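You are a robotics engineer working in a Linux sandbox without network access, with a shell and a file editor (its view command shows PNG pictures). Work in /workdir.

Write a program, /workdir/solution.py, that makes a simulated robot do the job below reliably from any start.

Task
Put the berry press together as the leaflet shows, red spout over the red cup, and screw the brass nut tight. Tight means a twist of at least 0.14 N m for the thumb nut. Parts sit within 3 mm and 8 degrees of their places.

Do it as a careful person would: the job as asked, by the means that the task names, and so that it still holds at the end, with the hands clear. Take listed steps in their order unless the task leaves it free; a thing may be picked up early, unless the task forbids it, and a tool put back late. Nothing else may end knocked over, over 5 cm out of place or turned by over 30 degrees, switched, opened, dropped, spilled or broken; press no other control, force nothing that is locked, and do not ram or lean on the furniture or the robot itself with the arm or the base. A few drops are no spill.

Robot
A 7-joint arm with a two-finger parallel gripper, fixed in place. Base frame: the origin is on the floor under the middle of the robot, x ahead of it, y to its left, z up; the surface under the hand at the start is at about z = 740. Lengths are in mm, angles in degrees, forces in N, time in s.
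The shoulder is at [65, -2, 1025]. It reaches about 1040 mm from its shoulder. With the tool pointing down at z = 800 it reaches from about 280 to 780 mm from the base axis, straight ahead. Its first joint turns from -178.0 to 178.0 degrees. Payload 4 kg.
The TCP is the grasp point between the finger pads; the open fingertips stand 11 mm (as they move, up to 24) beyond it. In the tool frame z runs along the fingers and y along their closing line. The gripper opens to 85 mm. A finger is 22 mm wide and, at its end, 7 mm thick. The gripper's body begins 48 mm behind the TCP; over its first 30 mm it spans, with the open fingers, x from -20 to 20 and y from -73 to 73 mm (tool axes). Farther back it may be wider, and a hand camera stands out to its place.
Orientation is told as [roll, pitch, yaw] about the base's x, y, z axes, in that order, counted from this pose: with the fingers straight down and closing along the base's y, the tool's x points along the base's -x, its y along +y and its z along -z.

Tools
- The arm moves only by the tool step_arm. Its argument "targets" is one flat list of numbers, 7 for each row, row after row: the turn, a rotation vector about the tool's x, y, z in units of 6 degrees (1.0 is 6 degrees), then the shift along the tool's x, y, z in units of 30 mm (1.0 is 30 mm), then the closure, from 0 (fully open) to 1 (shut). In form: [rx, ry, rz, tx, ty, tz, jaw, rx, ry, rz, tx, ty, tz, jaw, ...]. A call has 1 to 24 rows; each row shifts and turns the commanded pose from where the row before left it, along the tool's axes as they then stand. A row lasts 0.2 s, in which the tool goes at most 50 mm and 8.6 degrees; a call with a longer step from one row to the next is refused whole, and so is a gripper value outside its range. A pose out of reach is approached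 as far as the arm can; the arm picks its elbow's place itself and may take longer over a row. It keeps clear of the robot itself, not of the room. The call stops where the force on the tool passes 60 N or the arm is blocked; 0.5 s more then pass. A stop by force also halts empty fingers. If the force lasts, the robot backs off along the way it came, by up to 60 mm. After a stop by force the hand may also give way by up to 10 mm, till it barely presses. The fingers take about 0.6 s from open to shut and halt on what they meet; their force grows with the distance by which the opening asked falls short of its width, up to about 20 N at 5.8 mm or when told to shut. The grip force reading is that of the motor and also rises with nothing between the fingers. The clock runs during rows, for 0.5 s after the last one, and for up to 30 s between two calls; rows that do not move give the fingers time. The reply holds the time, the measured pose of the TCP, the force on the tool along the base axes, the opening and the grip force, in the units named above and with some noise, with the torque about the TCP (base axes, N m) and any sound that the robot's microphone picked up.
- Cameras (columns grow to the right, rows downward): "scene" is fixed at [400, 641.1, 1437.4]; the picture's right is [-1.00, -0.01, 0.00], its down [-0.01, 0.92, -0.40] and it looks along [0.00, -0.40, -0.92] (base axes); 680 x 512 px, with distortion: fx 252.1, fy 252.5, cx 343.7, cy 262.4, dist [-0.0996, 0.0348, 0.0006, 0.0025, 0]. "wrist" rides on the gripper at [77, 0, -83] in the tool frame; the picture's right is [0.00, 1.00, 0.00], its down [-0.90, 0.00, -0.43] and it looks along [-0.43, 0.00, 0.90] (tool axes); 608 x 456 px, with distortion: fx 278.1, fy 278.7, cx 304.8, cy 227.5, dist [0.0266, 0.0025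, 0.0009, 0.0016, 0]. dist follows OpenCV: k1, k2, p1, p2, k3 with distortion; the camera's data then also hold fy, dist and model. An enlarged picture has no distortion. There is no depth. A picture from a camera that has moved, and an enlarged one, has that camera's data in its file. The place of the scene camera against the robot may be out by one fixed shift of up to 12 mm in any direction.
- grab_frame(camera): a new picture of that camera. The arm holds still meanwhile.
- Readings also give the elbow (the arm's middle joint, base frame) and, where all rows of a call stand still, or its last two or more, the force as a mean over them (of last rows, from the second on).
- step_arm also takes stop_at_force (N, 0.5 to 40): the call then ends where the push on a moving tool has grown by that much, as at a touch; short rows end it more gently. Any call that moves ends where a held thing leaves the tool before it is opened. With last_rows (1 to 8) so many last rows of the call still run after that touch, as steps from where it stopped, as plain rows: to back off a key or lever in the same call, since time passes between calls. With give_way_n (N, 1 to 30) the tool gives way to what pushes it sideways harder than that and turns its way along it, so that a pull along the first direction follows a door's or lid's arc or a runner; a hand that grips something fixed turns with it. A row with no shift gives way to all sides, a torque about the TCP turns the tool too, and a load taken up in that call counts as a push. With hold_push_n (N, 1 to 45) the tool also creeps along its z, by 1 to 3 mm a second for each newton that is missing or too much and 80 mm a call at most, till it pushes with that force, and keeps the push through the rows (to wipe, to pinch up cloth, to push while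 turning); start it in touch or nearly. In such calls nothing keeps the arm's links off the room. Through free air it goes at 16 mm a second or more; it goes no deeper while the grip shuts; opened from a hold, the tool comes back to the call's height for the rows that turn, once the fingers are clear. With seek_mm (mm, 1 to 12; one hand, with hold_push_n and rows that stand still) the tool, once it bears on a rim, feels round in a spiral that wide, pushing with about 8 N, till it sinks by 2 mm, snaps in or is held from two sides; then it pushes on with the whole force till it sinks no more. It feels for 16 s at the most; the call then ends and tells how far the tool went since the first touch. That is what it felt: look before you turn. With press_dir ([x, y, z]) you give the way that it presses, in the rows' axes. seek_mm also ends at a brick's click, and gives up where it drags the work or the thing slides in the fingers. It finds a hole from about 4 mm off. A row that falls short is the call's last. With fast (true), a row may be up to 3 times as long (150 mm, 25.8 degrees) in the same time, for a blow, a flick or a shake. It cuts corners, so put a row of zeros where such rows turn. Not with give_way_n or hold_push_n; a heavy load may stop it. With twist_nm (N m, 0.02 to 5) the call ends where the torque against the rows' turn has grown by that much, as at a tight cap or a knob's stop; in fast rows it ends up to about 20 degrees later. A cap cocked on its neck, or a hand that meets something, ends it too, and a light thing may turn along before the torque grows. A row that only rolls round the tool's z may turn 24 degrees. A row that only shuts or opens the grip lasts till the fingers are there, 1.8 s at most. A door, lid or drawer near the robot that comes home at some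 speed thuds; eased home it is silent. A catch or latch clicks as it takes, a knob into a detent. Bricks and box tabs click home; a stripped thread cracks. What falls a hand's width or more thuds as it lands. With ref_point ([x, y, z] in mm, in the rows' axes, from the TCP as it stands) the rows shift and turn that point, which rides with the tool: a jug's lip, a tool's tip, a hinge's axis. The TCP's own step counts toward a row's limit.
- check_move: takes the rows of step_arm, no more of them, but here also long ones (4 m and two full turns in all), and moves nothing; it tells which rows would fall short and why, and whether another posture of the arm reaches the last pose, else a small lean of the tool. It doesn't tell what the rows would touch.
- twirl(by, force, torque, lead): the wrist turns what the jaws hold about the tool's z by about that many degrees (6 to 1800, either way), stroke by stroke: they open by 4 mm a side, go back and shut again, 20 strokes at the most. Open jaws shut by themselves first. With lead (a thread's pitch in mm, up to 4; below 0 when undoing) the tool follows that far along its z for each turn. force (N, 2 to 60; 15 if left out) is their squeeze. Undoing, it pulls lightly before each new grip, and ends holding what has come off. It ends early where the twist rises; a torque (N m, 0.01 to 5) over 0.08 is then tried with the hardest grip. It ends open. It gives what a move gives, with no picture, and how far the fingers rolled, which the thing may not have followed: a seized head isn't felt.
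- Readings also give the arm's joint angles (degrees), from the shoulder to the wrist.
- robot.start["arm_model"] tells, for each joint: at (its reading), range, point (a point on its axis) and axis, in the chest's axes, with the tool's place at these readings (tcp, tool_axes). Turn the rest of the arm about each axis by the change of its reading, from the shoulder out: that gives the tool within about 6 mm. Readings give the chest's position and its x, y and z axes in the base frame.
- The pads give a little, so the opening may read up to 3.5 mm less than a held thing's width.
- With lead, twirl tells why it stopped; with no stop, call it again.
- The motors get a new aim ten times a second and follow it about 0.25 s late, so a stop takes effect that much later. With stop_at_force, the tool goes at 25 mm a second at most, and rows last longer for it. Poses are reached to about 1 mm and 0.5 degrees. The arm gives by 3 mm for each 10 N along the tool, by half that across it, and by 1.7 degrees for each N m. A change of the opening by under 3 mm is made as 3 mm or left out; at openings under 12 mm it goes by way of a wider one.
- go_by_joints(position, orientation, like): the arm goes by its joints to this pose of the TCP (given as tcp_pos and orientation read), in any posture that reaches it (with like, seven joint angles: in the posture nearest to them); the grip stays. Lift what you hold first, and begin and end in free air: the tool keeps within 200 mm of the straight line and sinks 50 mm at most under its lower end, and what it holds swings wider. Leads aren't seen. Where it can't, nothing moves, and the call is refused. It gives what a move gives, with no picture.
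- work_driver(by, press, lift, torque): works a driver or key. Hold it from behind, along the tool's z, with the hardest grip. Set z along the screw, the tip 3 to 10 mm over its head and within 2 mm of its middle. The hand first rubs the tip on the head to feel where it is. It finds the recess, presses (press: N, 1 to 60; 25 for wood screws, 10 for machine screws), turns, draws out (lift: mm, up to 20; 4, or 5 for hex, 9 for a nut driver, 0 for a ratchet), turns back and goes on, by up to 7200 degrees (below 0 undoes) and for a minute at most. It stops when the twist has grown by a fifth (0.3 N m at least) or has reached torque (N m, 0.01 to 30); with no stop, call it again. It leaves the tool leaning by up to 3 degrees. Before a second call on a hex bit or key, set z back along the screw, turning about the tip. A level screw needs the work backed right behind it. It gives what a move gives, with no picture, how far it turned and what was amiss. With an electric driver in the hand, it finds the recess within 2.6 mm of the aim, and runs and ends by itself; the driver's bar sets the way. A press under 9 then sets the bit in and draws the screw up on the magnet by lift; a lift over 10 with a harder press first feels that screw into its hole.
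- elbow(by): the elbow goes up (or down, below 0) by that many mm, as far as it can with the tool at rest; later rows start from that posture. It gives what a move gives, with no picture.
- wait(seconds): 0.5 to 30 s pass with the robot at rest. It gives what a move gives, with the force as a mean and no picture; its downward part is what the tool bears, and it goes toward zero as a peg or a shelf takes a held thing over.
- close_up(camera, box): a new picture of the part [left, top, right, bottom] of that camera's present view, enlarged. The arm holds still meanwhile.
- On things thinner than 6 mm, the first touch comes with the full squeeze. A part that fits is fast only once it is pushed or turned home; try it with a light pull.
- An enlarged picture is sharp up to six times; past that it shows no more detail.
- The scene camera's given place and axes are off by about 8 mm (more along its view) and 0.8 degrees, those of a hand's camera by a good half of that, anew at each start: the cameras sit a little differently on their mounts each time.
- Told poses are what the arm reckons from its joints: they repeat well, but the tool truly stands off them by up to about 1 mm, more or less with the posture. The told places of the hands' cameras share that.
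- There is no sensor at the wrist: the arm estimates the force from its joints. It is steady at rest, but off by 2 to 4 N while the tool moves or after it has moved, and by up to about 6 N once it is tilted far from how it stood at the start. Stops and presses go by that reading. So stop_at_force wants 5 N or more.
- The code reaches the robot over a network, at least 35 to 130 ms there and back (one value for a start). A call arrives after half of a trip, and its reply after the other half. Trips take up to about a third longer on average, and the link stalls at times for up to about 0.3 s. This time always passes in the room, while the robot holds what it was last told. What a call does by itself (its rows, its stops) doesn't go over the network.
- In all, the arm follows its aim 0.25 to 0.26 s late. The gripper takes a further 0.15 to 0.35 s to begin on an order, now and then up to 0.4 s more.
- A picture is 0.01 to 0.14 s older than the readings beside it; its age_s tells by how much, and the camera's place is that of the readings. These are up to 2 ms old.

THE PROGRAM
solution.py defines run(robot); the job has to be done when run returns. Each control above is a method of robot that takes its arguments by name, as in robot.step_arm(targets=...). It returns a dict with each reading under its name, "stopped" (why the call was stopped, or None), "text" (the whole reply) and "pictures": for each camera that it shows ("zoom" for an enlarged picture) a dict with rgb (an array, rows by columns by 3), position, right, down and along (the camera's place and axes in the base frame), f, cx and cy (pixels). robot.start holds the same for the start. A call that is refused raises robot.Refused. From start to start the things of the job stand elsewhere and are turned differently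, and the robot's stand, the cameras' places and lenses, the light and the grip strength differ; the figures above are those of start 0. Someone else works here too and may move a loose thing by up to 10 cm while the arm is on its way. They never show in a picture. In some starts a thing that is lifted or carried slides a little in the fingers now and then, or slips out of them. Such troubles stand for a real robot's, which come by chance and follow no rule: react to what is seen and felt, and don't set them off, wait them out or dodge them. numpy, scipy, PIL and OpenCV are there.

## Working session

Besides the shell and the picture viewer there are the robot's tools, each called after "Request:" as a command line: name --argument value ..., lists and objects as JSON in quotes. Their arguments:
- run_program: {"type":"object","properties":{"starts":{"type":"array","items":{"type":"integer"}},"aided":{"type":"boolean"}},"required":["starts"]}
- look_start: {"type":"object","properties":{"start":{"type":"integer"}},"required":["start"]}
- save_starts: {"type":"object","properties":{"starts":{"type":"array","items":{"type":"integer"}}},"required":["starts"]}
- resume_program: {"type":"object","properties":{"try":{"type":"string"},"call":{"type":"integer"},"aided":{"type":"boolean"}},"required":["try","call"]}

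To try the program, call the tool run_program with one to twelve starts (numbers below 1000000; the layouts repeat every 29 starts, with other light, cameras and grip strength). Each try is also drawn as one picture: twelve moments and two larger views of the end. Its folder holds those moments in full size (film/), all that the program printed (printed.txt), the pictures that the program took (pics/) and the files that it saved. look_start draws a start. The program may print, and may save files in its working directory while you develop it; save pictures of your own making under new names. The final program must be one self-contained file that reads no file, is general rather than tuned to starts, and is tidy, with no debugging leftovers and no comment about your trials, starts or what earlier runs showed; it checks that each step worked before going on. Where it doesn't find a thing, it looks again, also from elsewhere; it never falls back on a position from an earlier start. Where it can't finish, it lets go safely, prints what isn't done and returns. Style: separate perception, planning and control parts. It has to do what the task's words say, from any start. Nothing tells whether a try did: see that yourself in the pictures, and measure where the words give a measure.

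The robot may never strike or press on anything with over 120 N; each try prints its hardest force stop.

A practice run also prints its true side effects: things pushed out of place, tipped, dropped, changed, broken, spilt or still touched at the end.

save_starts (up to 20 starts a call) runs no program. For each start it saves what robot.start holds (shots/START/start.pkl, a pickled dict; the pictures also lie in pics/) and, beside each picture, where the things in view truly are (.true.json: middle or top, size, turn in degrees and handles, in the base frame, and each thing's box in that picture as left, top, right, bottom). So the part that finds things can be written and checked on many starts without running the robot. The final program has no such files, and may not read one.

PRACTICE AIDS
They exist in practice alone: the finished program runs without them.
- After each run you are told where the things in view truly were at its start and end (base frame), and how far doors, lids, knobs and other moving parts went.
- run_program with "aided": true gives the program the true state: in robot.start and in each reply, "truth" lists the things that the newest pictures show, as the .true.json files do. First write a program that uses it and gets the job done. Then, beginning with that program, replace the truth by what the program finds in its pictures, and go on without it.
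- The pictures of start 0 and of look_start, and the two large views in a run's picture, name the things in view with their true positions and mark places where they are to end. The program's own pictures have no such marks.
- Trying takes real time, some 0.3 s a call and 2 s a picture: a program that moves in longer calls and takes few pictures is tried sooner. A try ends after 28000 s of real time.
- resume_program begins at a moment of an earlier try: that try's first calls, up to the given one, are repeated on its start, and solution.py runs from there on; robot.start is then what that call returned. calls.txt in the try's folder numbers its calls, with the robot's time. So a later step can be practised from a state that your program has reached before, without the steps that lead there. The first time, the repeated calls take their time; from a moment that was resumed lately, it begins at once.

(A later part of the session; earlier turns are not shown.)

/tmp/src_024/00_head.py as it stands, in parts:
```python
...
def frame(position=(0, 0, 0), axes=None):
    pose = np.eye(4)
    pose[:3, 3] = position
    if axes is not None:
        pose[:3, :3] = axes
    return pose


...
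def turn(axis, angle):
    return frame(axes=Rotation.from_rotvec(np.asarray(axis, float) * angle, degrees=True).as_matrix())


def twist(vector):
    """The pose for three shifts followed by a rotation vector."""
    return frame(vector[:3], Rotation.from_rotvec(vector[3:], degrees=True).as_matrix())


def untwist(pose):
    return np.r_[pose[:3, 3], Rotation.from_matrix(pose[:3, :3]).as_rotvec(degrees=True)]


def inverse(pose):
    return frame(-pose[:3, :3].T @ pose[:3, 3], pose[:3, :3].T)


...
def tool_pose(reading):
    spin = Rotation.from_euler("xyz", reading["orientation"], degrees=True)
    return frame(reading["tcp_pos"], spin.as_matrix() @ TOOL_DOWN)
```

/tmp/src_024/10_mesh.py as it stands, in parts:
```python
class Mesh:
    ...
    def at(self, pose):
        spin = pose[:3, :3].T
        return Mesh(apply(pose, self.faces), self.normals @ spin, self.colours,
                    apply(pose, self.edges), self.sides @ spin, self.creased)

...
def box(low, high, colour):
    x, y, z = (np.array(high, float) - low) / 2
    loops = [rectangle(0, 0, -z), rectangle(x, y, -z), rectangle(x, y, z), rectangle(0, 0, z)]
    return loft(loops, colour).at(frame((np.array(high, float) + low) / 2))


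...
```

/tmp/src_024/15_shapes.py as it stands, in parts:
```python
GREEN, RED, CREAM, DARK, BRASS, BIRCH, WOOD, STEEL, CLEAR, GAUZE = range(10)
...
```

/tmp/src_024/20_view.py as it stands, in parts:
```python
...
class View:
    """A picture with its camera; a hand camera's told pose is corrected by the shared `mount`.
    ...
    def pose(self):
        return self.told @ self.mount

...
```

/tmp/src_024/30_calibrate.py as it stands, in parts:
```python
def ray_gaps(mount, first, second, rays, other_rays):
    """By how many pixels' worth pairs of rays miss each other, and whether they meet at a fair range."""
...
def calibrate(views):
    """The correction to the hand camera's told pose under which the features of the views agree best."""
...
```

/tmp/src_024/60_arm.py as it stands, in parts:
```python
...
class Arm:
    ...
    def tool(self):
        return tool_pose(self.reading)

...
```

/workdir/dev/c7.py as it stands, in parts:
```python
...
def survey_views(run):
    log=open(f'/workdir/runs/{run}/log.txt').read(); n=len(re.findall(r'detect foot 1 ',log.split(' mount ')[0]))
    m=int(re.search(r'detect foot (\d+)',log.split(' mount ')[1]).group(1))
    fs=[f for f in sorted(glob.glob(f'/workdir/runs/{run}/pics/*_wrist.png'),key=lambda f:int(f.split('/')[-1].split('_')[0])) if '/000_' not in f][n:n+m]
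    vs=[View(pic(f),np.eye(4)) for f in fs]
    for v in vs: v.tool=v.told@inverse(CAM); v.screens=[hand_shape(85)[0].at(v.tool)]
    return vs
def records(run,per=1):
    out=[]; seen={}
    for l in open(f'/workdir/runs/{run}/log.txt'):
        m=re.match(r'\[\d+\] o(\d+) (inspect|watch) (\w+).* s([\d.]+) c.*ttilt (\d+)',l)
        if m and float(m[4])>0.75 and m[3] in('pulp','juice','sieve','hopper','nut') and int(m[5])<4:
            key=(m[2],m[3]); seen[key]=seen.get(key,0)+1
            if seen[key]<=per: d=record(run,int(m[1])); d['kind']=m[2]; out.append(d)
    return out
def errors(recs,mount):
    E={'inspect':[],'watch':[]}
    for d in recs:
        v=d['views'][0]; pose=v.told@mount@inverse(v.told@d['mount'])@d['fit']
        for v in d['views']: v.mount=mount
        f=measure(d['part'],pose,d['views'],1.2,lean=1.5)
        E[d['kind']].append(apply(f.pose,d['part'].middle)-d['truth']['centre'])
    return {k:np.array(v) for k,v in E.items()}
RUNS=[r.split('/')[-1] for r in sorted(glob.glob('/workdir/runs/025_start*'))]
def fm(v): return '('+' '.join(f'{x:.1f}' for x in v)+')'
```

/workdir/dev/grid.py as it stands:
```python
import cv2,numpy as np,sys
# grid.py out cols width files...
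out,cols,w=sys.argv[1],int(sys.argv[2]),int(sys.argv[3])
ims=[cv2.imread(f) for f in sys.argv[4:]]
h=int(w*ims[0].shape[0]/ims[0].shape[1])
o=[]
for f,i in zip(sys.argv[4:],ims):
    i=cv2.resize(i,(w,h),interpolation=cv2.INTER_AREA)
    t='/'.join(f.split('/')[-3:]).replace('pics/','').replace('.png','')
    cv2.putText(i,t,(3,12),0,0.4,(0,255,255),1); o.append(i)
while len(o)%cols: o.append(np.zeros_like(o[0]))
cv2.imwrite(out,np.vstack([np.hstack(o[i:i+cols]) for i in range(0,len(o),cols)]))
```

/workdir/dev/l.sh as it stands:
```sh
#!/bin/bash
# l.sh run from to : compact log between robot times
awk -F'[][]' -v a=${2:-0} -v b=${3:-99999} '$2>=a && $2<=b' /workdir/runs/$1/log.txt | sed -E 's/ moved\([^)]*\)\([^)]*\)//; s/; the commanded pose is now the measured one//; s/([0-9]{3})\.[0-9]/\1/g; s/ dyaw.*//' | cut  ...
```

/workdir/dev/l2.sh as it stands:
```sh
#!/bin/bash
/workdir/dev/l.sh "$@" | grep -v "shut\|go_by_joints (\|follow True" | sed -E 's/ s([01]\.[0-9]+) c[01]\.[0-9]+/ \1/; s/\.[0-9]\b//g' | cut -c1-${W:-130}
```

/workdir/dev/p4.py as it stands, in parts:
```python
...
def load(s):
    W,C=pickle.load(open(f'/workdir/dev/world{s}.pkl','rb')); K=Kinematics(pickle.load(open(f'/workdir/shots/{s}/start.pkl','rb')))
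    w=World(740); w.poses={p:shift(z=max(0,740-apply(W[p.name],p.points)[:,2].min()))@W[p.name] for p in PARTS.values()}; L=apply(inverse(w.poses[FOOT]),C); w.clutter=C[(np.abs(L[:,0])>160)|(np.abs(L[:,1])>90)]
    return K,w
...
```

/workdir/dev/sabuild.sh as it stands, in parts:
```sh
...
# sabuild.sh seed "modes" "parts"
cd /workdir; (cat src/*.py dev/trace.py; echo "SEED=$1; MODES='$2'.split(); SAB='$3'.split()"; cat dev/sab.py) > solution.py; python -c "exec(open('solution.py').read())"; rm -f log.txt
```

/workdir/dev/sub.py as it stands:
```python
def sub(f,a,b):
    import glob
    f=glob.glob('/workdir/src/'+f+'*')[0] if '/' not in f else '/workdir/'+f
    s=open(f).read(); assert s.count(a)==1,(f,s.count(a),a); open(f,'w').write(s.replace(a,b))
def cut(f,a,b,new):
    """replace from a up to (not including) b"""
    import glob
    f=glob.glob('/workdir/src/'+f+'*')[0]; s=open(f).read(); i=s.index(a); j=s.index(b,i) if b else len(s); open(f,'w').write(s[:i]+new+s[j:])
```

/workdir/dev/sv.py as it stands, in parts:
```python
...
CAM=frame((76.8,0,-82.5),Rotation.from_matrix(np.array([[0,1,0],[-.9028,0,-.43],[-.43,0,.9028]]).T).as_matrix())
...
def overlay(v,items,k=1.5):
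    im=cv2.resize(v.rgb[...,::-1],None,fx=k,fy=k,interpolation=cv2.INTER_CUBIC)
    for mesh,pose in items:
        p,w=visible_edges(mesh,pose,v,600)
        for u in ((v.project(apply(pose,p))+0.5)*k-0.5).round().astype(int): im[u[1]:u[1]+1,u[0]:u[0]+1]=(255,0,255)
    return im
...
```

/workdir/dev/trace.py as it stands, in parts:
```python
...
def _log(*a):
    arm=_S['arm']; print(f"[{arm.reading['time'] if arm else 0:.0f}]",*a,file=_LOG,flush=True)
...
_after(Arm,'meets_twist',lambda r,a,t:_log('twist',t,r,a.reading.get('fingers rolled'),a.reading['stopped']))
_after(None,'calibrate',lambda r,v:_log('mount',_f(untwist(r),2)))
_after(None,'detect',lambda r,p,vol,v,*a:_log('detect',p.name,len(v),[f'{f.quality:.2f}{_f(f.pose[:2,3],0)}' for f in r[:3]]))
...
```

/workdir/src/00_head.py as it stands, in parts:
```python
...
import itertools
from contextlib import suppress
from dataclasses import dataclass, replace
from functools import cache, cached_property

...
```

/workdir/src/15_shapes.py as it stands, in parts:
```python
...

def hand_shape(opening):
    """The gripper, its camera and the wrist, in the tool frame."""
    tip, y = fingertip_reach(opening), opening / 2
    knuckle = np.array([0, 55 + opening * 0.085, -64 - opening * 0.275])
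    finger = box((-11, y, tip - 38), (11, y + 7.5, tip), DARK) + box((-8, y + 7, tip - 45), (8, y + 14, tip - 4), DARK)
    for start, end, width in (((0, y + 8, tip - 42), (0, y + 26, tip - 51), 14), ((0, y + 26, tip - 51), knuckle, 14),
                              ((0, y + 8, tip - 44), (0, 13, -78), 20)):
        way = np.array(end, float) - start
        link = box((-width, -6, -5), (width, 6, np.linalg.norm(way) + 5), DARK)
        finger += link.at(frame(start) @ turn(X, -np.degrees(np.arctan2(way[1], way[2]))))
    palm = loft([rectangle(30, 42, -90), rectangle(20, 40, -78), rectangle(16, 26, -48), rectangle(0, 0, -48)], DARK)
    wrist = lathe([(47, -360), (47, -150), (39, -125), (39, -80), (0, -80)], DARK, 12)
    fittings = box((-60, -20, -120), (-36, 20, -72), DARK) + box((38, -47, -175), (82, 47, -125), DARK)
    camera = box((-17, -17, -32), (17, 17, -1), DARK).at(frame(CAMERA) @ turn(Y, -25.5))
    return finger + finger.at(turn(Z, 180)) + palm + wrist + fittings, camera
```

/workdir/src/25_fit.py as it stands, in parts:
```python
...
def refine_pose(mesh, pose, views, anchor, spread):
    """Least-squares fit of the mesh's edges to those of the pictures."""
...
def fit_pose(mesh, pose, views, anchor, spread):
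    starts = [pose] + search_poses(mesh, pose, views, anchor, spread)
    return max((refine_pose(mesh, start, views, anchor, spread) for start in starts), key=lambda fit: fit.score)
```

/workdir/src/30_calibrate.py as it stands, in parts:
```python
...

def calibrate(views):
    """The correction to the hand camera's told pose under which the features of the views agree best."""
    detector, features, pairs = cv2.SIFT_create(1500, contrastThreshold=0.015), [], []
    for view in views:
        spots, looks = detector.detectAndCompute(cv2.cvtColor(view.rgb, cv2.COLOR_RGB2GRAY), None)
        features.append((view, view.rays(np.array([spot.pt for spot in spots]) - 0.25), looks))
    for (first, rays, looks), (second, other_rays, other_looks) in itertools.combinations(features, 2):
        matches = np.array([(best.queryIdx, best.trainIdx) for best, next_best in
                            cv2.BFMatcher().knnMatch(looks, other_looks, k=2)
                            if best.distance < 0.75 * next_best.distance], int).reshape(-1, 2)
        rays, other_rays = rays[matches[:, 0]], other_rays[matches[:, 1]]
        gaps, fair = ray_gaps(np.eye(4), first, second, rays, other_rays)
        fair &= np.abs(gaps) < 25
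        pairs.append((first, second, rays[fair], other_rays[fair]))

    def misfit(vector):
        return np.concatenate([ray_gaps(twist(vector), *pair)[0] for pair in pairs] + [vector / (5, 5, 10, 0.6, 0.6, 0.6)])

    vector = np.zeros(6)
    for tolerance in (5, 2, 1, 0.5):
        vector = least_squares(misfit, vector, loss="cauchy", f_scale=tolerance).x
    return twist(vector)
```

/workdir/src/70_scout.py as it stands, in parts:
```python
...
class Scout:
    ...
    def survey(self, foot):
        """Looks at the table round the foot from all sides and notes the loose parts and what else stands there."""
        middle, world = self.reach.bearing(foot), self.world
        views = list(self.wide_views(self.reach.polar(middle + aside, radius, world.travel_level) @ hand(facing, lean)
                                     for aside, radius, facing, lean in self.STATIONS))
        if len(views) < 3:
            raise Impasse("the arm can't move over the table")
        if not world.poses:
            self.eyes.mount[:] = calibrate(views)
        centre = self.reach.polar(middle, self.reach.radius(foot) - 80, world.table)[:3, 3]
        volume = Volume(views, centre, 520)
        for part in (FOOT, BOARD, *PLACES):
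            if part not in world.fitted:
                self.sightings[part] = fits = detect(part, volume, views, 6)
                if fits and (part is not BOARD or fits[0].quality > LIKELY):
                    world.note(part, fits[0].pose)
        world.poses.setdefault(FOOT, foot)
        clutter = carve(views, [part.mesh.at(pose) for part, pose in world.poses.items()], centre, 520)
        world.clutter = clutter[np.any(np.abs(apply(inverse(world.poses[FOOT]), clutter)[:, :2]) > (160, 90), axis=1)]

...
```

```bash
cd /workdir; ls runs/025_start14/pics | head -24 | tr '\n' ' '; f=$(ls runs/025_start14/pics/*_wrist.png | sed -n '3p;5p'); python dev/grid.py view/a.png 2 608 $f
```

```text
000_scene.json 000_scene.png 000_wrist.json 000_wrist.png 005_wrist.json 005_wrist.png 010_wrist.json 010_wrist.png 014_wrist.json 014_wrist.png 018_wrist.json 018_wrist.png 022_wrist.json 022_wrist.png 026_wrist.json 026_wrist.png 030_wrist.json 030_wrist.png 034_wrist.json 034_wrist.png 038_wrist.json 038_wrist.png 041_wrist.json 041_wrist.png 
```

View /workdir/view/a.png

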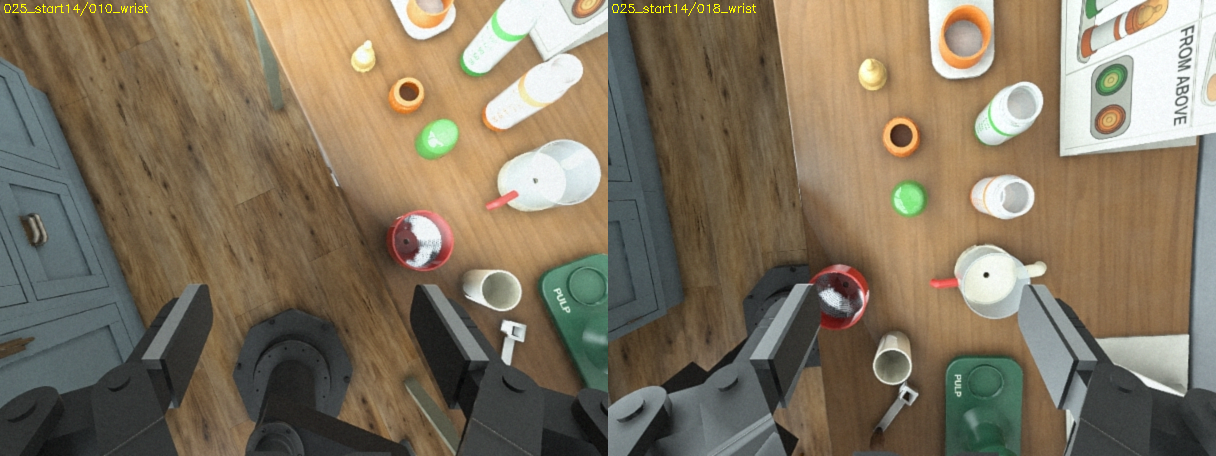

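```bash
cd /workdir; cat > dev/c9.py <<'E'
exec(open('/workdir/dev/c7.py').read())
import copy
def pads(y=42.6,t=6.5,w=11,l=37.5,tip=11):
    p=box((-w,y,tip-l),(w,y+t,tip),DARK); return p+p.at(turn(Z,180))
def own(vs,m):
    out=[]
    for v in vs:
        u=copy.copy(v); u.told=CAM; u.screens=[]; u.mount=m; out.append(u)
    return out
if __name__=='__main__':
  for run in RUNS[int(sys.argv[1])::2]:
    vs=survey_views(run); m=calibrate(vs); us=own(vs,m)
    f=fit_pose(pads(),np.eye(4),us[:6],np.eye(4),np.array([2,2,2,0,0,0.]))
    recs=[d for d in records(run) if d['kind']=='watch']; E=errors(recs,m)['watch']
    own_err=np.mean([d['views'][0].tool[:3,:3].T@e for d,e in zip(recs,E)],0)
    print(run,fm(f.pose[:3,3]),round(f.score,2),'watch err in tool',fm(own_err),flush=True)
    if run.endswith('14'): cv2.imwrite('/workdir/view/a.png',np.hstack([overlay(us[3],[(pads(),f.pose)],4)[1080:1700,x:x+500] for x in (500,1600)]))
E
export OMP_NUM_THREADS=1; time (python dev/c9.py 0 & python dev/c9.py 1; wait); python - <<'E'
exec(open('/workdir/dev/sv.py').read())
for s in (0,1,2,5):
    st=pickle.load(open(f'/workdir/shots/{s}/start.pkl','rb')); print(untwist(inverse(CAM)@inverse(tool_pose(st))@View(st['pictures']['wrist'],np.eye(4)).told).round(2),st['grip_width'])
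E
```

```text
025_start12 (-0.7 1.0 0.2) 0.78 watch err in tool (-1.0 0.3 -0.1)
025_start13 (-0.7 1.1 0.5) 0.83 watch err in tool (-0.9 1.6 0.0)
025_start14 (-0.6 0.9 -2.7) 0.81 watch err in tool (-1.4 0.8 -3.2)
025_start2 (0.2 0.2 -0.7) 0.85 watch err in tool (-0.1 -0.3 -0.9)
025_start29 (-0.1 -0.0 0.8) 0.83 watch err in tool (-0.2 0.1 0.1)
025_start32 (-0.2 -0.2 0.5) 0.76 watch err in tool (-0.6 0.3 -0.4)
025_start33 (-0.4 0.3 0.8) 0.79 watch err in tool (-0.1 -0.1 -0.5)
025_start35 (-0.1 1.3 0.1) 0.74 watch err in tool (-0.5 1.6 -0.3)
025_start37 (-0.5 0.2 1.9) 0.83 watch err in tool (-0.6 0.4 1.6)
025_start6 (-0.6 0.1 0.6) 0.79 watch err in tool (-1.3 0.4 0.3)
[-0.03 -0.09 -0.04 -0.    0.   -0.1 ] 85.2
[-0.06 -0.09 -0.04 -0.06  0.03  0.05] 85.1
[-0.    0.18  0.31 -0.09 -0.01  0.05] 85.2
[ 0.17  0.09  0.04 -0.01  0.03  0.06] 85.2
real	0m21.963s
user	0m41.529s
sys	0m1.223s
```

View /workdir/view/a.png

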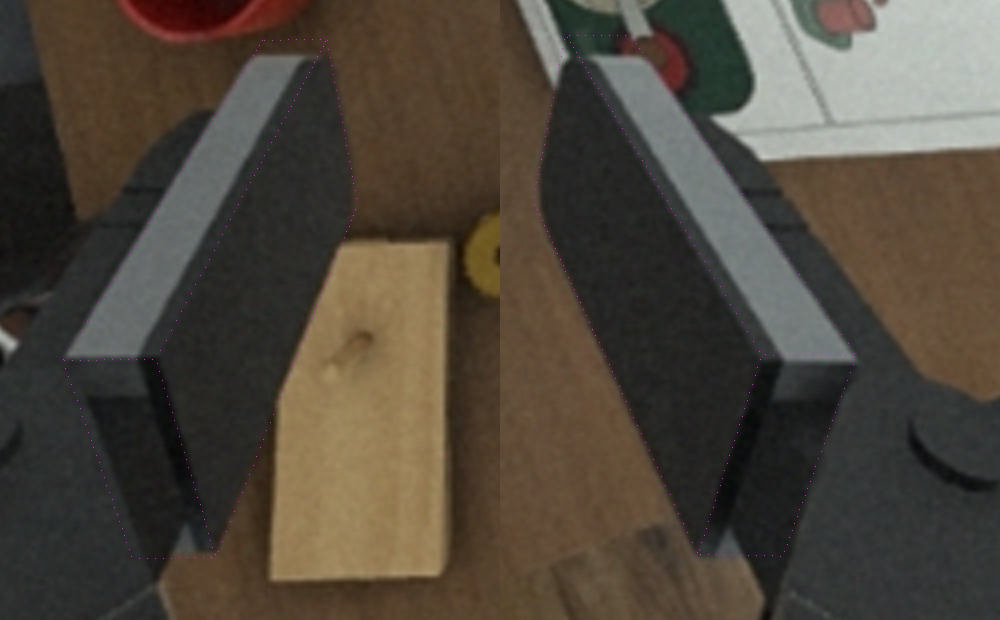

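```bash
cd /workdir; cat > dev/c10.py <<'E'
exec(open('/workdir/dev/c9.py').read().split("if __name__")[0])
def pads2(d):
    y,r,t,w,lo,hi=d
    p=box((-w,y,lo),(w,y+r,hi),DARK)+box((-w,y+r,lo),(w,y+t,hi),DARK); return p+p.at(turn(Z,180))
data=[]
for run in RUNS:
    vs=survey_views(run); m=calibrate(vs); us=own(vs,m)[:8:2]
    data.append([us,fit_pose(pads(),np.eye(4),us,np.eye(4),np.array([2,2,2,0,0,0.])).pose])
d=np.array([42.6,1.2,6.6,11,-26.5,9.5]); sp=np.array([1,1,1,0,0,0.])
def total(d,upd=False):
    s=[]
    for e in data:
        f=refine_pose(pads2(d),e[1],e[0],np.eye(4),sp); s.append(f.score)
        if upd: e[1]=f.pose
    return np.mean(s)
best=total(d,True)
for step in (0.8,0.4,0.2):
    for i in (5,4,3,2,1):
        for sg in (1,-1):
            while True:
                e=d.copy(); e[i]+=sg*step*(0.5 if i in(1,2,3) else 1); t=total(e)
                if t<=best: break
                d,best=e,total(e,True)
    print(d,round(best,3),flush=True)
print(np.array([e[1][:3,3] for e in data]).round(1).T)
us,p=data[2]; cv2.imwrite('/workdir/view/a.png',np.hstack([overlay(us[2],[(pads2(d),p)],4)[1080:1700,x:x+500] for x in (500,1600)]))
E
time python dev/c10.py
```

```text
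[ 42.6   1.6   6.2  11.  -26.5  10.3] 0.848
[ 42.6   1.6   6.4  11.2 -26.5   9.9] 0.856
[ 42.6   1.6   6.3  11.  -26.5   9.9] 0.862
[[-0.9 -0.8 -0.7  0.1 -0.2 -0.4 -0.6 -0.4 -0.6 -0.9]
 [ 1.   1.1  1.   0.2 -0.1 -0.2  0.3  1.3  0.2  0.1]
 [ 0.5  0.6 -2.5 -0.5  0.9  0.7  1.   0.4  2.   0.8]]
real	0m46.218s
user	0m51.472s
sys	0m1.443s
```

View /workdir/view/a.png

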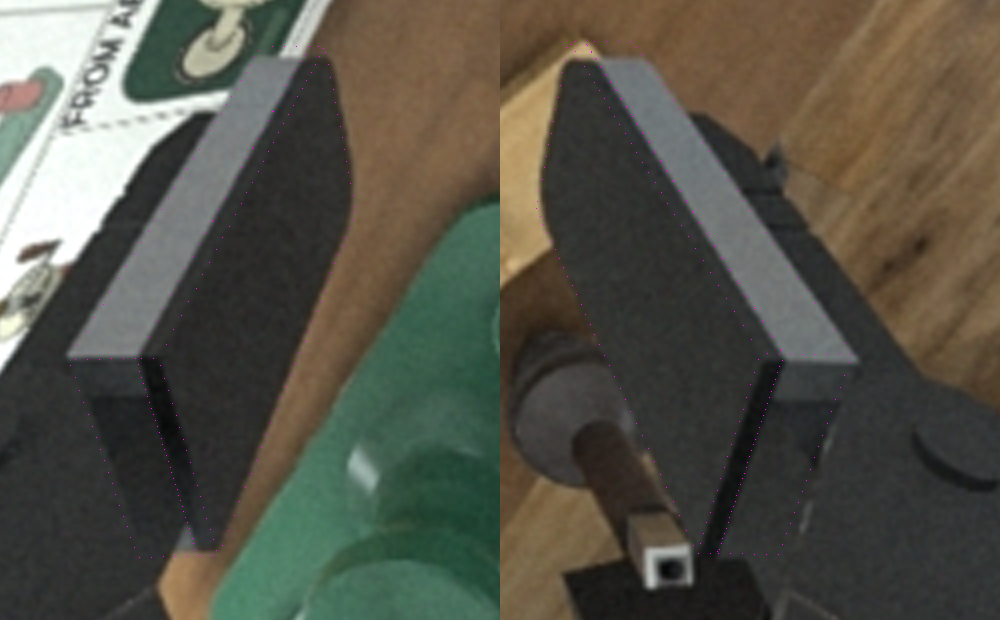

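```bash
cd /workdir; python - <<'E'
exec(open('/workdir/dev/sub.py').read())
cut('30','def calibrate(',None,'''def matched_rays(views):
    """For each pair of views, the rays to the features that both show."""
    detector, features = cv2.SIFT_create(1500, contrastThreshold=0.015), []
    for view in views:
        spots, looks = detector.detectAndCompute(cv2.cvtColor(view.rgb, cv2.COLOR_RGB2GRAY), None)
        features.append((view, view.rays(np.array([spot.pt for spot in spots]) - 0.25), looks))
    for (first, rays, looks), (second, other_rays, other_looks) in itertools.combinations(features, 2):
        matches = np.array([(best.queryIdx, best.trainIdx) for best, next_best in
                            cv2.BFMatcher().knnMatch(looks, other_looks, k=2)
                            if best.distance < 0.75 * next_best.distance], int).reshape(-1, 2)
        rays, other_rays = rays[matches[:, 0]], other_rays[matches[:, 1]]
        gaps, fair = ray_gaps(np.eye(4), first, second, rays, other_rays)
        fair &= np.abs(gaps) < 25
        yield first, second, rays[fair], other_rays[fair]


def calibrate(views, camera):
    """The correction to the hand camera's told pose, which is `camera` in the tool's frame.

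    The open finger pads give its shift, and the features that the views share give its turn about them."""
    def mount_for(rotation):
        return inverse(camera) @ twist(np.r_[0, 0, 0, rotation]) @ shifted

    def misfit(rotation):
        return np.concatenate([ray_gaps(mount_for(rotation), *pair)[0] for pair in pairs] + [rotation / 0.6])

    pairs, own_views, mount = list(matched_rays(views)), [copy(view) for view in views], np.eye(4)
    for slack in (4, 1):
        for view in own_views:
            view.told, view.mount, view.screens = camera, mount, []
        pads = fit_pose(pads_shape(), np.eye(4), own_views, np.eye(4), np.array([slack, slack, slack, 0, 0, 0]))
        shifted, rotation = inverse(pads.pose) @ camera @ mount, np.zeros(3)
        for tolerance in (5, 2, 1, 0.5):
            rotation = least_squares(misfit, rotation, loss="cauchy", f_scale=tolerance).x
        mount = mount_for(rotation)
    return mount
''')
sub('15','def hand_shape(','''def pads_shape():
    """The ends of the wide open fingers, in the tool frame."""
    pad = box((-11, 42.6, -26), (11, 49, 10.5), DARK)
    return pad + pad.at(turn(Z, 180))


def hand_shape(''')
sub('00','from contextlib import suppress\n','from contextlib import suppress\nfrom copy import copy\n')
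sub('70','calibrate(views)','calibrate(views, self.eyes.camera)')
sub('dev/trace.py',"lambda r,v:_log('mount'","lambda r,*a:_log('mount'")
E
cat > dev/c8.py <<'E'
exec(open('/workdir/dev/c7.py').read())
RUNS+=[r.split('/')[-1] for r in sorted(glob.glob('/workdir/runs/022_start*'))]
for run in RUNS[int(sys.argv[1])::2]:
    vs=survey_views(run); t=time.time(); m=calibrate(vs,CAM); t=time.time()-t; recs=records(run); old=recs[0]['mount']
    print(run[2:],f'{t:.0f}s',fm(untwist(inverse(old)@m)),*[' '.join(fm(v.mean(0)) for k,v in errors(recs,q).items())+' |' for q in (old,m)],flush=True)
E
export OMP_NUM_THREADS=1; time (python dev/c8.py 0 & python dev/c8.py 1; wait)
```

```text
5_start13 4s (-1.4 -0.7 -0.2 -0.1 0.2 0.0) (1.0 -0.7 0.5) (1.2 -1.0 -0.7) | (0.7 -0.6 0.6) (0.7 -0.5 -0.5) |
5_start12 4s (-1.3 -0.8 -0.0 -0.1 0.1 0.0) (0.4 -0.7 1.0) (-0.1 -0.8 -0.3) | (0.2 -0.6 0.8) (-0.6 -0.1 -0.3) |
5_start2 4s (-0.3 -0.3 1.2 -0.1 0.0 -0.0) (0.2 0.1 1.2) (0.3 -0.3 1.0) | (0.1 0.0 0.7) (-0.0 -0.3 -0.1) |
5_start14 4s (-1.2 -2.2 2.8 -0.2 0.1 -0.0) (1.1 -1.8 3.8) (0.6 -2.3 2.1) | (0.6 -1.7 2.3) (-0.4 -0.7 -0.3) |
5_start29 4s (0.1 0.1 -0.3 0.0 -0.0 -0.0) (-0.1 0.1 0.0) (0.3 -0.1 -0.3) | (-0.1 0.1 0.1) (0.3 -0.2 -0.0) |
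5_start32 4s (0.2 -0.1 -0.2 -0.0 -0.0 -0.0) (0.2 0.3 -0.1) (-0.2 -1.5 -0.4) | (0.3 0.2 0.0) (-0.2 -1.5 -0.2) |
5_start35 4s (-1.7 -0.2 0.3 -0.0 0.2 0.0) (0.6 -1.2 0.0) (0.6 -1.6 -0.1) | (0.3 -1.0 0.2) (-0.1 -0.6 -0.3) |
5_start33 4s (-0.3 -0.2 -0.4 -0.0 0.0 0.0) (0.6 0.4 -0.5) (-0.2 -0.2 0.5) | (0.6 0.5 -0.4) (-0.1 0.0 0.9) |
5_start6 4s (-0.2 -0.5 -0.3 -0.1 0.0 0.0) (-0.6 -0.6 0.1) (-0.3 -1.1 -0.8) | (-0.5 -0.5 0.2) (-0.2 -0.8 -0.5) |
5_start37 4s (-0.3 0.3 -1.5 0.0 0.0 -0.0) (0.4 0.2 -1.0) (0.1 -0.1 -1.8) | (0.5 -0.1 0.1) (0.1 -0.2 -0.3) |
2_start2 4s (-0.5 -0.5 0.4 -0.1 0.1 -0.0) (-0.4 -0.2 1.5) (-0.6 -1.0 -2.0) | (-0.6 -0.2 1.4) (-0.7 -0.6 -2.4) |
2_start10 4s (-1.2 -0.1 -1.0 -0.0 0.1 -0.0) (1.3 -0.4 -0.4) (0.7 -0.5 -1.6) | (1.3 -0.3 -0.2) (0.4 -0.4 -0.6) |
2_start5 4s (-0.0 -0.6 -0.6 -0.1 -0.0 -0.0) (0.1 -0.6 -0.1) (-0.4 -1.0 -0.8) | (-0.1 -0.6 0.4) (-0.3 -0.6 -0.2) |
2_start3 4s (-0.9 -0.6 0.8 -0.1 0.1 0.0) (0.7 -1.7 -0.2) (0.1 -1.9 -0.0) | (0.5 -1.5 -0.5) (0.0 -1.1 -0.6) |
2_start7 4s (-0.6 -0.2 0.5 -0.0 0.1 0.0) (0.2 0.3 0.1) (0.4 -0.3 0.2) | (0.2 0.3 -0.3) (0.1 0.1 -0.2) |
2_start6 4s (-0.4 -0.4 -0.1 -0.1 0.0 0.0) (-0.4 -0.7 -0.5) (0.0 -1.3 -0.8) | (-0.4 -0.7 -0.4) (0.0 -1.0 -0.7) |
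2_start9 4s (0.2 -0.8 0.4 -0.1 -0.0 0.0) (-0.3 0.1 0.9) (-0.2 -0.2 0.0) | (-0.3 0.1 0.6) (0.0 -0.0 -0.4) |
2_start8 4s (-0.3 -0.2 0.2 -0.0 0.0 0.0) (-0.1 -0.3 -0.0) (0.1 -0.4 -0.2) | (-0.1 -0.2 -0.3) (0.0 -0.2 -0.4) |
real	1m16.877s
user	2m30.265s
sys	0m1.585s
```

```bash
cd /workdir; grep -h MISHAP runs/025_start3[235]/log.txt | cut -c1-60; for s in 32 33 35; do echo == $s; grep -B7 "MISHAP it isn\|MISHAP it catches\|MISHAP the rod" runs/025_start$s/log.txt | grep -v "go_by_joints (" | sed -E 's/ moved\([^)]*\)\([^)]*\)//; s/([0-9]{3})\.[0-9]/\1/g' | cut -c1-150; done; grep -h "PLAN" runs/025_start32/log.txt | cut -c1-80 | tail -8
```

```text
[133] MISHAP it is no longer where it was
[316] MISHAP it isn't in the jaws as it should be
[332] MISHAP it catches on the way into its place
[399] MISHAP it is no longer where it was
[386] MISHAP the rod isn't where it was
[756] MISHAP it catches on the way into its place
== 32
[309] o21 watch pulp cup s0.83 c0.52 at(428 573 766) tilt 13.9 err(3.8 0.4 -0.7) ttilt 8 dyaw 49.4
[310]   follow True {'stop_at_force': 8.0} off(0.7 -0.1 2.5) 0.4deg at (414 564 813) F (1.7 -0.8 3.1) w 55.3 (65 53 -6 74 38 46 -84)  []
[310] o22 watch pulp cup s0.89 c0.57 at(416 565 759) tilt 2.6 err(2.7 0.4 0.2) ttilt 9 dyaw 51.6
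[312] o23 watch pulp cup s0.59 c0.57 at(417 567 776) tilt 4.4 err(2.3 0.4 8.1) ttilt 7 dyaw 51.8
[315]   follow False {'stop_at_force': 8.0} off(0.3 -0.9 20.7) 2.8deg at (416 564 812) F (0.0 -0.2 0.5) w 55.3 (68 53 -2 75 41 44 -88) stopped in row 
[316]   follow False {'stop_at_force': 8.0} off(-0.2 -1.2 20.8) 2.3deg at (416 564 812) F (1.9 0.8 1.3) w 55.3 (68 53 -3 74 40 46 -87) stopped in row 
[316] o24 watch pulp cup s0.00 c0.28 at(415 567 804) tilt 16.3 err(-1.3 1.8 20.8) ttilt 7 dyaw 56.9
[316] MISHAP it isn't in the jaws as it should be
== 33
[327] o34 watch bowl s0.95 c0.98 at(745 201 840) tilt 1.4 err(-0.0 -1.2 1.0) ttilt 1 dyaw 0.4
[328]   follow True {'stop_at_force': 8.0} off(-2.1 -2.0 6.8) 1.0deg at (767 163 902) F (1.2 3.7 2.2) w 6.5 (-2 46 -11 78 -27 27 57)  []
[328] o35 watch bowl s0.94 c0.92 at(746 202 832) tilt 1.7 err(0.8 -1.3 0.9) ttilt 1 dyaw -0.4
[330]   follow True {'stop_at_force': 8.0} off(-1.8 -1.4 3.6) 0.9deg at (764 162 910) F (3.7 2.5 -2.0) w 6.5 (1 44 -8 80 -26 25 53)  []
[330] o36 watch bowl s0.94 c0.98 at(745 201 840) tilt 1.6 err(-0.1 -1.0 1.2) ttilt 2 dyaw -0.3
[332]   follow True {'stop_at_force': 8.0} off(-0.3 -2.0 6.7) 1.2deg at (762 160 901) F (4.6 1.9 1.4) w 6.5 (3 44 -6 81 -27 23 50)  []
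[332] o37 watch bowl s0.94 c0.99 at(746 201 832) tilt 1.9 err(0.5 -0.7 1.0) ttilt 2 dyaw -0.3
[332] MISHAP it catches on the way into its place
== 35
[359] o29 inspect sieve s0.75 c1.00 at(188 559 739) tilt 0.6 err(0.4 -0.8 -0.1) ttilt 0 dyaw -61.0
[359] PLAN sieve c8.0 2/40>8/40 d8 S0 play9 seat(504 438 840)
[374] o30 approach sieve s0.85 c1.00 at(189 559 740) tilt 0.6 err(1.4 -1.0 0.6) ttilt 0 dyaw -61.0
[375] o31 approach sieve s0.89 c1.00 at(189 559 740) tilt 0.6 err(1.5 -0.9 0.6) ttilt 0 dyaw -61.0
[378]   shut 6.1
[381] o32 watch sieve s0.97 c0.98 at(188 559 792) tilt 1.9 err(1.2 -1.1 1.0) ttilt 2 dyaw -61.0
[386] o33 sight rod s0.34 c1.00 at(504 437 740) tilt 0.0 err(0.2 -1.7 0.1) ttilt 0 dyaw -0.2
[386] MISHAP the rod isn't where it was
--
[752]   follow False {'stop_at_force': 8.0} off(0.1 -0.6 8.7) 1.1deg at (502 442 981) F (0.4 -0.5 1.2) w 25.9 (45 48 2 45 -2 87 -51) stopped in row 2:
[753]   follow False {'stop_at_force': 8.0} off(0.2 -0.4 8.7) 1.3deg at (502 442 981) F (-1.9 -1.7 0.4) w 25.9 (45 48 2 45 -2 88 -51) stopped in row 1
[753] o86 watch crank s0.86 c0.93 at(502 440 952) tilt 0.1 err(-0.3 -1.5 1.4) ttilt 1 dyaw -0.2
[754] o87 watch crank s0.85 c0.96 at(502 440 957) tilt 0.5 err(0.1 -1.5 1.4) ttilt 2 dyaw -0.1
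[755]   follow False {'stop_at_force': 8.0} off(0.8 0.7 8.7) 1.8deg at (502 441 981) F (-2.3 -2.8 -0.3) w 25.9 (45 48 2 45 -3 88 -54) stopped in row 2
[756]   follow False {'stop_at_force': 8.0} off(0.9 0.5 8.7) 0.8deg at (502 441 981) F (-0.5 0.4 1.0) w 25.9 (45 47 3 46 -3 86 -55) stopped in row 1: 
[756] o88 watch crank s0.84 c0.93 at(502 439 952) tilt 0.5 err(-0.6 -1.3 1.6) ttilt 1 dyaw -0.5
[756] MISHAP it catches on the way into its place
[563] PLAN pulp cup c0.6 2/32>-48/20 d0 S0 play10 seat(418.4 565.3 755.4)
[642] PLAN juice cup c0.2 -21/21>28/20 d0 S0 play10 seat(533.0 426.5 755.4)
[714] PLAN bowl c2.4 39/40>-38/40 d0 S0 play9 seat(475.7 495.9 823.4)
[801] PLAN sieve c7.8 19/40>-7/40 d8 S0 play9 seat(475.7 495.9 839.4)
[921] PLAN auger c2.0 95/25>5/25 d0 S0 play12 seat(475.7 495.9 843.4)
[1075] PLAN hopper c0.4 -41/38>-21/37 d0 S0 play9 seat(475.7 495.9 900.4)
[1167] PLAN crank c6.7 2/1>20/0 d0 S1 play10 seat(475.7 495.9 937.4)
[1230] PLAN nut c1.2 -62/17>-131/90 d0 S0 play10 seat(475.7 495.9 961.4)
```

```bash
cd /workdir; W=140 dev/l2.sh 025_start32 200 565 | grep -v "follow False" | cut -c1-120 | head -40; echo; W=150 dev/l.sh 025_start33 300 326 | grep -v "go_by" | head -12;  W=150 dev/l.sh 025_start33 333 480 | grep "PLAN\|inspect"; python dev/grid.py view/a.png 3 450 runs/025_start35/o033*.jpg runs/025_start35/o088*.jpg runs/025_start33/o037*.jpg runs/025_start32/o021*.jpg runs/025_start32/o023*.jpg runs/025_start32/o024*.jpg
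```

```text
[204] o5 inspect pulp cup 0.88 at(174 509 796) tilt 174 err(-1 2 -1) ttilt 0
[204] PLAN pulp cup c19 78/48>-76/50 d0 S19 play10 seat(201 504 763)
[217] o6 approach pulp cup 0.83 at(176 507 799) tilt 174 err(1 0 1) ttilt 0
[219] o7 approach pulp cup 0.94 at(176 507 799) tilt 174 err(1 1 1) ttilt 0
[225] o8 watch pulp cup 1.03 at(177 507 852) tilt 171 err(-1 -2 3) ttilt 2
[237] o9 watch pulp cup 1.01 at(202 503 812) tilt 86 err(5 2 -1) ttilt 99
[262] o10 inspect pulp cup 0.83 at(141 513 761) tilt 85 err(-0 -0 -2) ttilt 87
[262] PLAN pulp cup c0 -62/52>-48/35 d0 S0 play10 seat(418 565 755)
[278] o11 approach pulp cup 0.96 at(141 513 763) tilt 85 err(-0 0 -0) ttilt 87
[279] o12 approach pulp cup 0.94 at(141 512 763) tilt 85 err(-0 -0 -0) ttilt 87
[286] o13 watch pulp cup 1.00 at(139 513 813) tilt 85 err(-2 0 -0) ttilt 87
[295] o14 watch pulp cup 0.91 at(419 559 799) tilt 7 err(0 -3 0) ttilt 0
[299] o15 watch pulp cup 0.90 at(415 564 765) tilt 3 err(-0 -3 -0) ttilt 8
[300] o16 watch pulp cup 0.91 at(419 565 758) tilt 0 err(0 -3 -0) ttilt 8
[302] o17 watch pulp cup 0.90 at(417 565 765) tilt 2 err(-0 -3 -0) ttilt 8
[303] o18 watch pulp cup 0.88 at(421 567 758) tilt 3 err(0 -2 -0) ttilt 9
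[304] o19 watch pulp cup 0.90 at(417 563 765) tilt 2 err(-0 -3 -0) ttilt 7
[308] o20 watch pulp cup 0.90 at(418 565 758) tilt 0 err(-0 -3 -0) ttilt 8
[309] o21 watch pulp cup 0.83 at(428 573 766) tilt 13 err(3 0 -0) ttilt 8
[310] o22 watch pulp cup 0.89 at(416 565 759) tilt 2 err(2 0 0) ttilt 9
[312] o23 watch pulp cup 0.59 at(417 567 776) tilt 4 err(2 0 8) ttilt 7
[316] o24 watch pulp cup 0.00 at(415 567 804) tilt 16 err(-1 1 20) ttilt 7
[316] MISHAP it isn't in the jaws as it should be
[348] o25 inspect pulp cup 0.84 at(126 506 767) tilt 87 err(-0 -0 3) ttilt 87
[365] o26 inspect foot 0.69 at(475 496 739) tilt 0 err(-0 0 -1) ttilt 0
[397] o27 inspect foot 0.71 at(475 496 739) tilt 0 err(-0 -0 -0) ttilt 0
[397] PLAN pulp cup c0 -66/39>-49/50 d0 S0 play10 seat(418 565 755)
[413] o28 approach pulp cup 0.97 at(126 507 764) tilt 87 err(-0 0 -0) ttilt 87
[415] o29 approach pulp cup 0.91 at(127 508 765) tilt 87 err(-0 1 0) ttilt 87
[421] o30 watch pulp cup 0.95 at(133 515 793) tilt 63 err(3 3 -8) ttilt 87
[430] o31 watch pulp cup 0.99 at(418 564 790) tilt 1 err(9 1 -6) ttilt 26
[434] o32 watch pulp cup 1.00 at(418 564 765) tilt 0 err(9 1 -6) ttilt 25
[435] o33 watch pulp cup 0.99 at(418 565 756) tilt 0 err(9 1 -6) ttilt 25
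[455] o34 inspect pulp cup 0.41 at(420 566 757) tilt 26 err(25 -2 -6) ttilt 14
[496] detect pulp cup 3 ['0.80(380 560)', '0.64(627 533)', '0.54(635 537)']
[514] o35 inspect pulp cup 0.76 at(393 562 760) tilt 14 err(0 1 -1) ttilt 14
[532] o36 inspect foot 0.67 at(475 496 739) tilt 0 err(-0 0 -0) ttilt 0
[563] o37 inspect foot 0.69 at(475 495 739) tilt 0 err(-0 -0 -0) ttilt 0
[563] PLAN pulp cup c0 2/32>-48/20 d0 S0 play10 seat(418 565 755)

[303] o24 watch bowl s1.00 c1.00 at(746 202 962) tilt 0.1 err(0.1 -0.9 1.6) ttilt 1
[305] o25 watch bowl s0.98 c0.99 at(746 202 946) tilt 0.0 err(0.2 -0.4 0.9) ttilt 1
[310] o26 watch bowl s0.96 c1.00 at(745 201 835) tilt 0.2 err(0.5 -1.2 1.5) ttilt 0
[312]   follow False {'stop_at_force': 8.0} off(8.8 2.6 10.3) 10.3deg at (760 162 904) F (-1.7 -0.1 -2.8) w 6.8 (6 42 -5 88 -33 13 48) stopped in row 
[314]   follow False {'stop_at_force': 8.0} off(2.0 -1.0 8.8) 0.9deg at (754 158 903) F (-1.4 1.7 -1.9) w 6.8 (15 40 6 91 -35 10 38) stopped in row 2:
[315]   follow False {'stop_at_force': 8.0} off(0.5 -0.8 9.1) 0.5deg at (752 158 903) F (0.9 1.2 0.1) w 6.8 (17 40 7 91 -35 10 37) stopped in row 1: t
[315] o27 watch bowl s0.96 c0.98 at(745 201 834) tilt 1.1 err(-0.2 -1.4 1.9) ttilt 1
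[317]   follow True {'stop_at_force': 8.0} off(-1.8 -1.2 3.5) 0.7deg at (763 162 909) F (2.8 2.4 -1.3) w 6.8 (-4 44 -16 86 -29 16 57)  []
[317] o28 watch bowl s0.99 c0.98 at(746 201 839) tilt 1.2 err(0.3 -1.4 1.9) ttilt 1
[318]   follow True {'stop_at_force': 8.0} off(-0.6 -2.6 10.1) 0.9deg at (750 157 904) F (1.9 0.3 6.0) w 6.8 (14 40 4 92 -35 8 38)  []
[318] o29 watch bowl s0.95 c0.99 at(745 201 836) tilt 1.6 err(0.0 -0.8 2.0) ttilt 1
[320]   follow True {'stop_at_force': 8.0} off(-1.7 -1.0 3.1) 0.4deg at (750 158 909) F (2.4 1.6 -2.1) w 6.8 (18 40 9 92 -35 10 35)  []
[364] o38 inspect bowl s0.73 c0.99 at(746 468 741) tilt 0.9 err(-0.3 -1.0 1.9) ttilt 0
[383] o39 inspect foot s0.74 c0.82 at(746 202 740) tilt 0.0 err(0.3 0.3 0.7) ttilt 0
[383] PLAN bowl c2.2 -34/41>-8/40 d0 S0 play9 seat(746 202 824)
[413] o42 inspect bowl s0.20 c0.26 at(707 466 771) tilt 80.6 err(34.7 -48.7 3.5) ttilt 0
```

View /workdir/view/a.png

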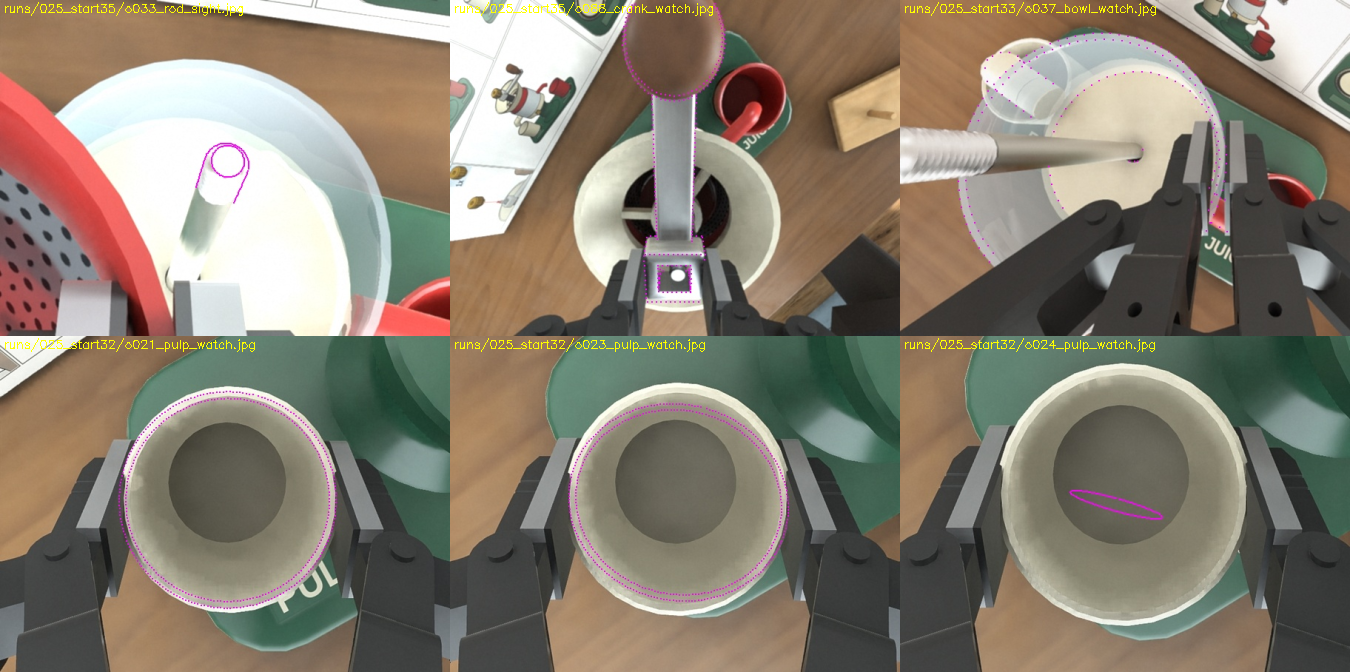

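```bash
cd /workdir; W=150 dev/l.sh 025_start32 60 205 | grep "pulp"; python dev/grid.py view/a.png 1 1000 runs/025_start32/o005*.jpg runs/025_start32/o001*.jpg runs/025_start33/$(ls runs/025_start33 | grep -m1 "juice_inspect"); sed -n 1,40p dev/dimfit.py
```

```text
[61] detect pulp cup 8 ['0.93(133 538)', '0.65(133 539)', '0.59(80 907)']
[119] o2 inspect pulp cup s0.84 c0.79 at(131 537 800) tilt 174 err(-0.7 1.2 2.6) ttilt 0
[119] PLAN pulp cup c19.7 74/47>-51/50 d0 S20 play10 seat(160 547 763)
[131] o3 approach pulp cup s0.06 c0.36 at(131 533 800) tilt 174 err(-43.2 27.4 2.6) ttilt 0
[152] o4 inspect pulp cup s0.21 c0.16 at(108 556 765) tilt 86.3 err(-43.2 31.0 -1.7) ttilt 0
[190] detect pulp cup 3 ['0.95(174 510)', '0.71(174 510)', '0.54(196 489)']
[204] o5 inspect pulp cup s0.88 c0.72 at(174 509 796) tilt 174 err(-1.1 2.9 -1.2) ttilt 0
[204] PLAN pulp cup c19.7 78/48>-76/50 d0 S19 play10 seat(201 504 763)
import pickle,glob,sys
for f in ('00_head','10_mesh','20_view'): exec(open(f'src/{f}.py').read())
GREEN,RED,CREAM,CLEAR,DARK,STEEL,BRASS,WOOD,MESH=range(9)
mount=np.eye(4); SH={}
try: mount[:]=pickle.load(open('dev/mount0.pkl','rb'))
except: pass
def load(f,mount=mount):
    d=pickle.load(open(f[:-4]+'.pkl','rb')); d['rgb']=cv2.imread(f)[...,::-1].copy()
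    v=View(d,mount,frame(*d['tool'])); v.d=d; v.key=tuple(d['tool'][0].round()); v.told0=v.told.copy(); return v
def overlay(v,mesh,pose,col=(255,0,255)):
    im=cv2.resize(v.rgb[...,::-1],None,fx=1.5,fy=1.5,interpolation=cv2.INTER_CUBIC)
    p,w=visible_edges(mesh,pose,v,900)
    for u in (v.project(apply(pose,p))+0.5)*1.5-0.5: im[int(round(u[1])):int(round(u[1]))+2,int(round(u[0])):int(round(u[0]))+2]=col
    return im
def dimfit(build,P,pose,views,free,fit_mount=False,sched=(4,3,2,1.5,1,0.7,0.5,0.4,0.3,0.3),prior=1.0,posefree=(0,1,5)):
    P=dict(P); P0=dict(P)
    for s in sched:
        mesh=build(P); A=[];b=[]
        dm=[build({**P,k:P[k]+0.01}) for k in free]
        keys=sorted({v.key for v in views})
        for v in views:
            pts,ways=visible_edges(mesh,pose,v,900)
            if not len(pts): continue
            e0=mesh.edges[:,0]; d=mesh.edges[:,1]-e0; L=np.maximum((d*d).sum(1),1e-9)
            t=np.clip(np.einsum('pek,ek->pe',pts[:,None]-e0,d)/L,0,1)
            i=np.argmin(np.linalg.norm(pts[:,None]-e0-t[...,None]*d,axis=2),1); t=t[np.arange(len(i)),i][:,None]
            px,n=edge_normals(v,pose,pts,ways); sc=v.scale(pose[:3,3]); sg=max(s*sc,1.0)
            off,w=edge_candidates(v,px,n,2.5*sg)
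            w=w*np.exp(-0.5*(off/sg)**2); k=w.argmax(1); r=off[np.arange(len(k)),k]; w=w.max(1)
            J=[]
            for m in dm: J.append(((v.project(apply(pose,m.edges[i,0]*(1-t)+m.edges[i,1]*t))-px)*n).sum(1)/0.01)
            for a in posefree: J.append(((v.project(apply(pose@twist(np.eye(6)[a]*.01),pts))-px)*n).sum(1)/0.01)
            for kk in keys:
                for a in range(3): J.append(((v.project(apply(pose,pts),shift(*np.eye(3)[a]*.01)@v.pose)-px)*n).sum(1)/0.01*(kk==v.key))
            A.append(np.array(J).T*np.sqrt(w)[:,None]/sc); b.append(r*np.sqrt(w)/sc)
        A=np.vstack(A);b=np.concatenate(b); n=len(free)
        reg=np.r_[np.ones(n)*prior*(1+20*(s>1.6)),np.ones(len(posefree))*0.05,np.ones(3*len(keys))*15]
        x=np.linalg.solve(A.T@A+np.diag(reg),A.T@b+reg*np.r_[[P0[k]-P[k] for k in free],np.zeros(len(posefree)),np.concatenate([-SH.setdefault(kk,np.zeros(3)) for kk in keys])])
        for k,dx in zip(free,x): P[k]+=dx
        d=np.zeros(6); d[list(posefree)]=x[n:n+len(posefree)]; pose=pose@twist(d)
```

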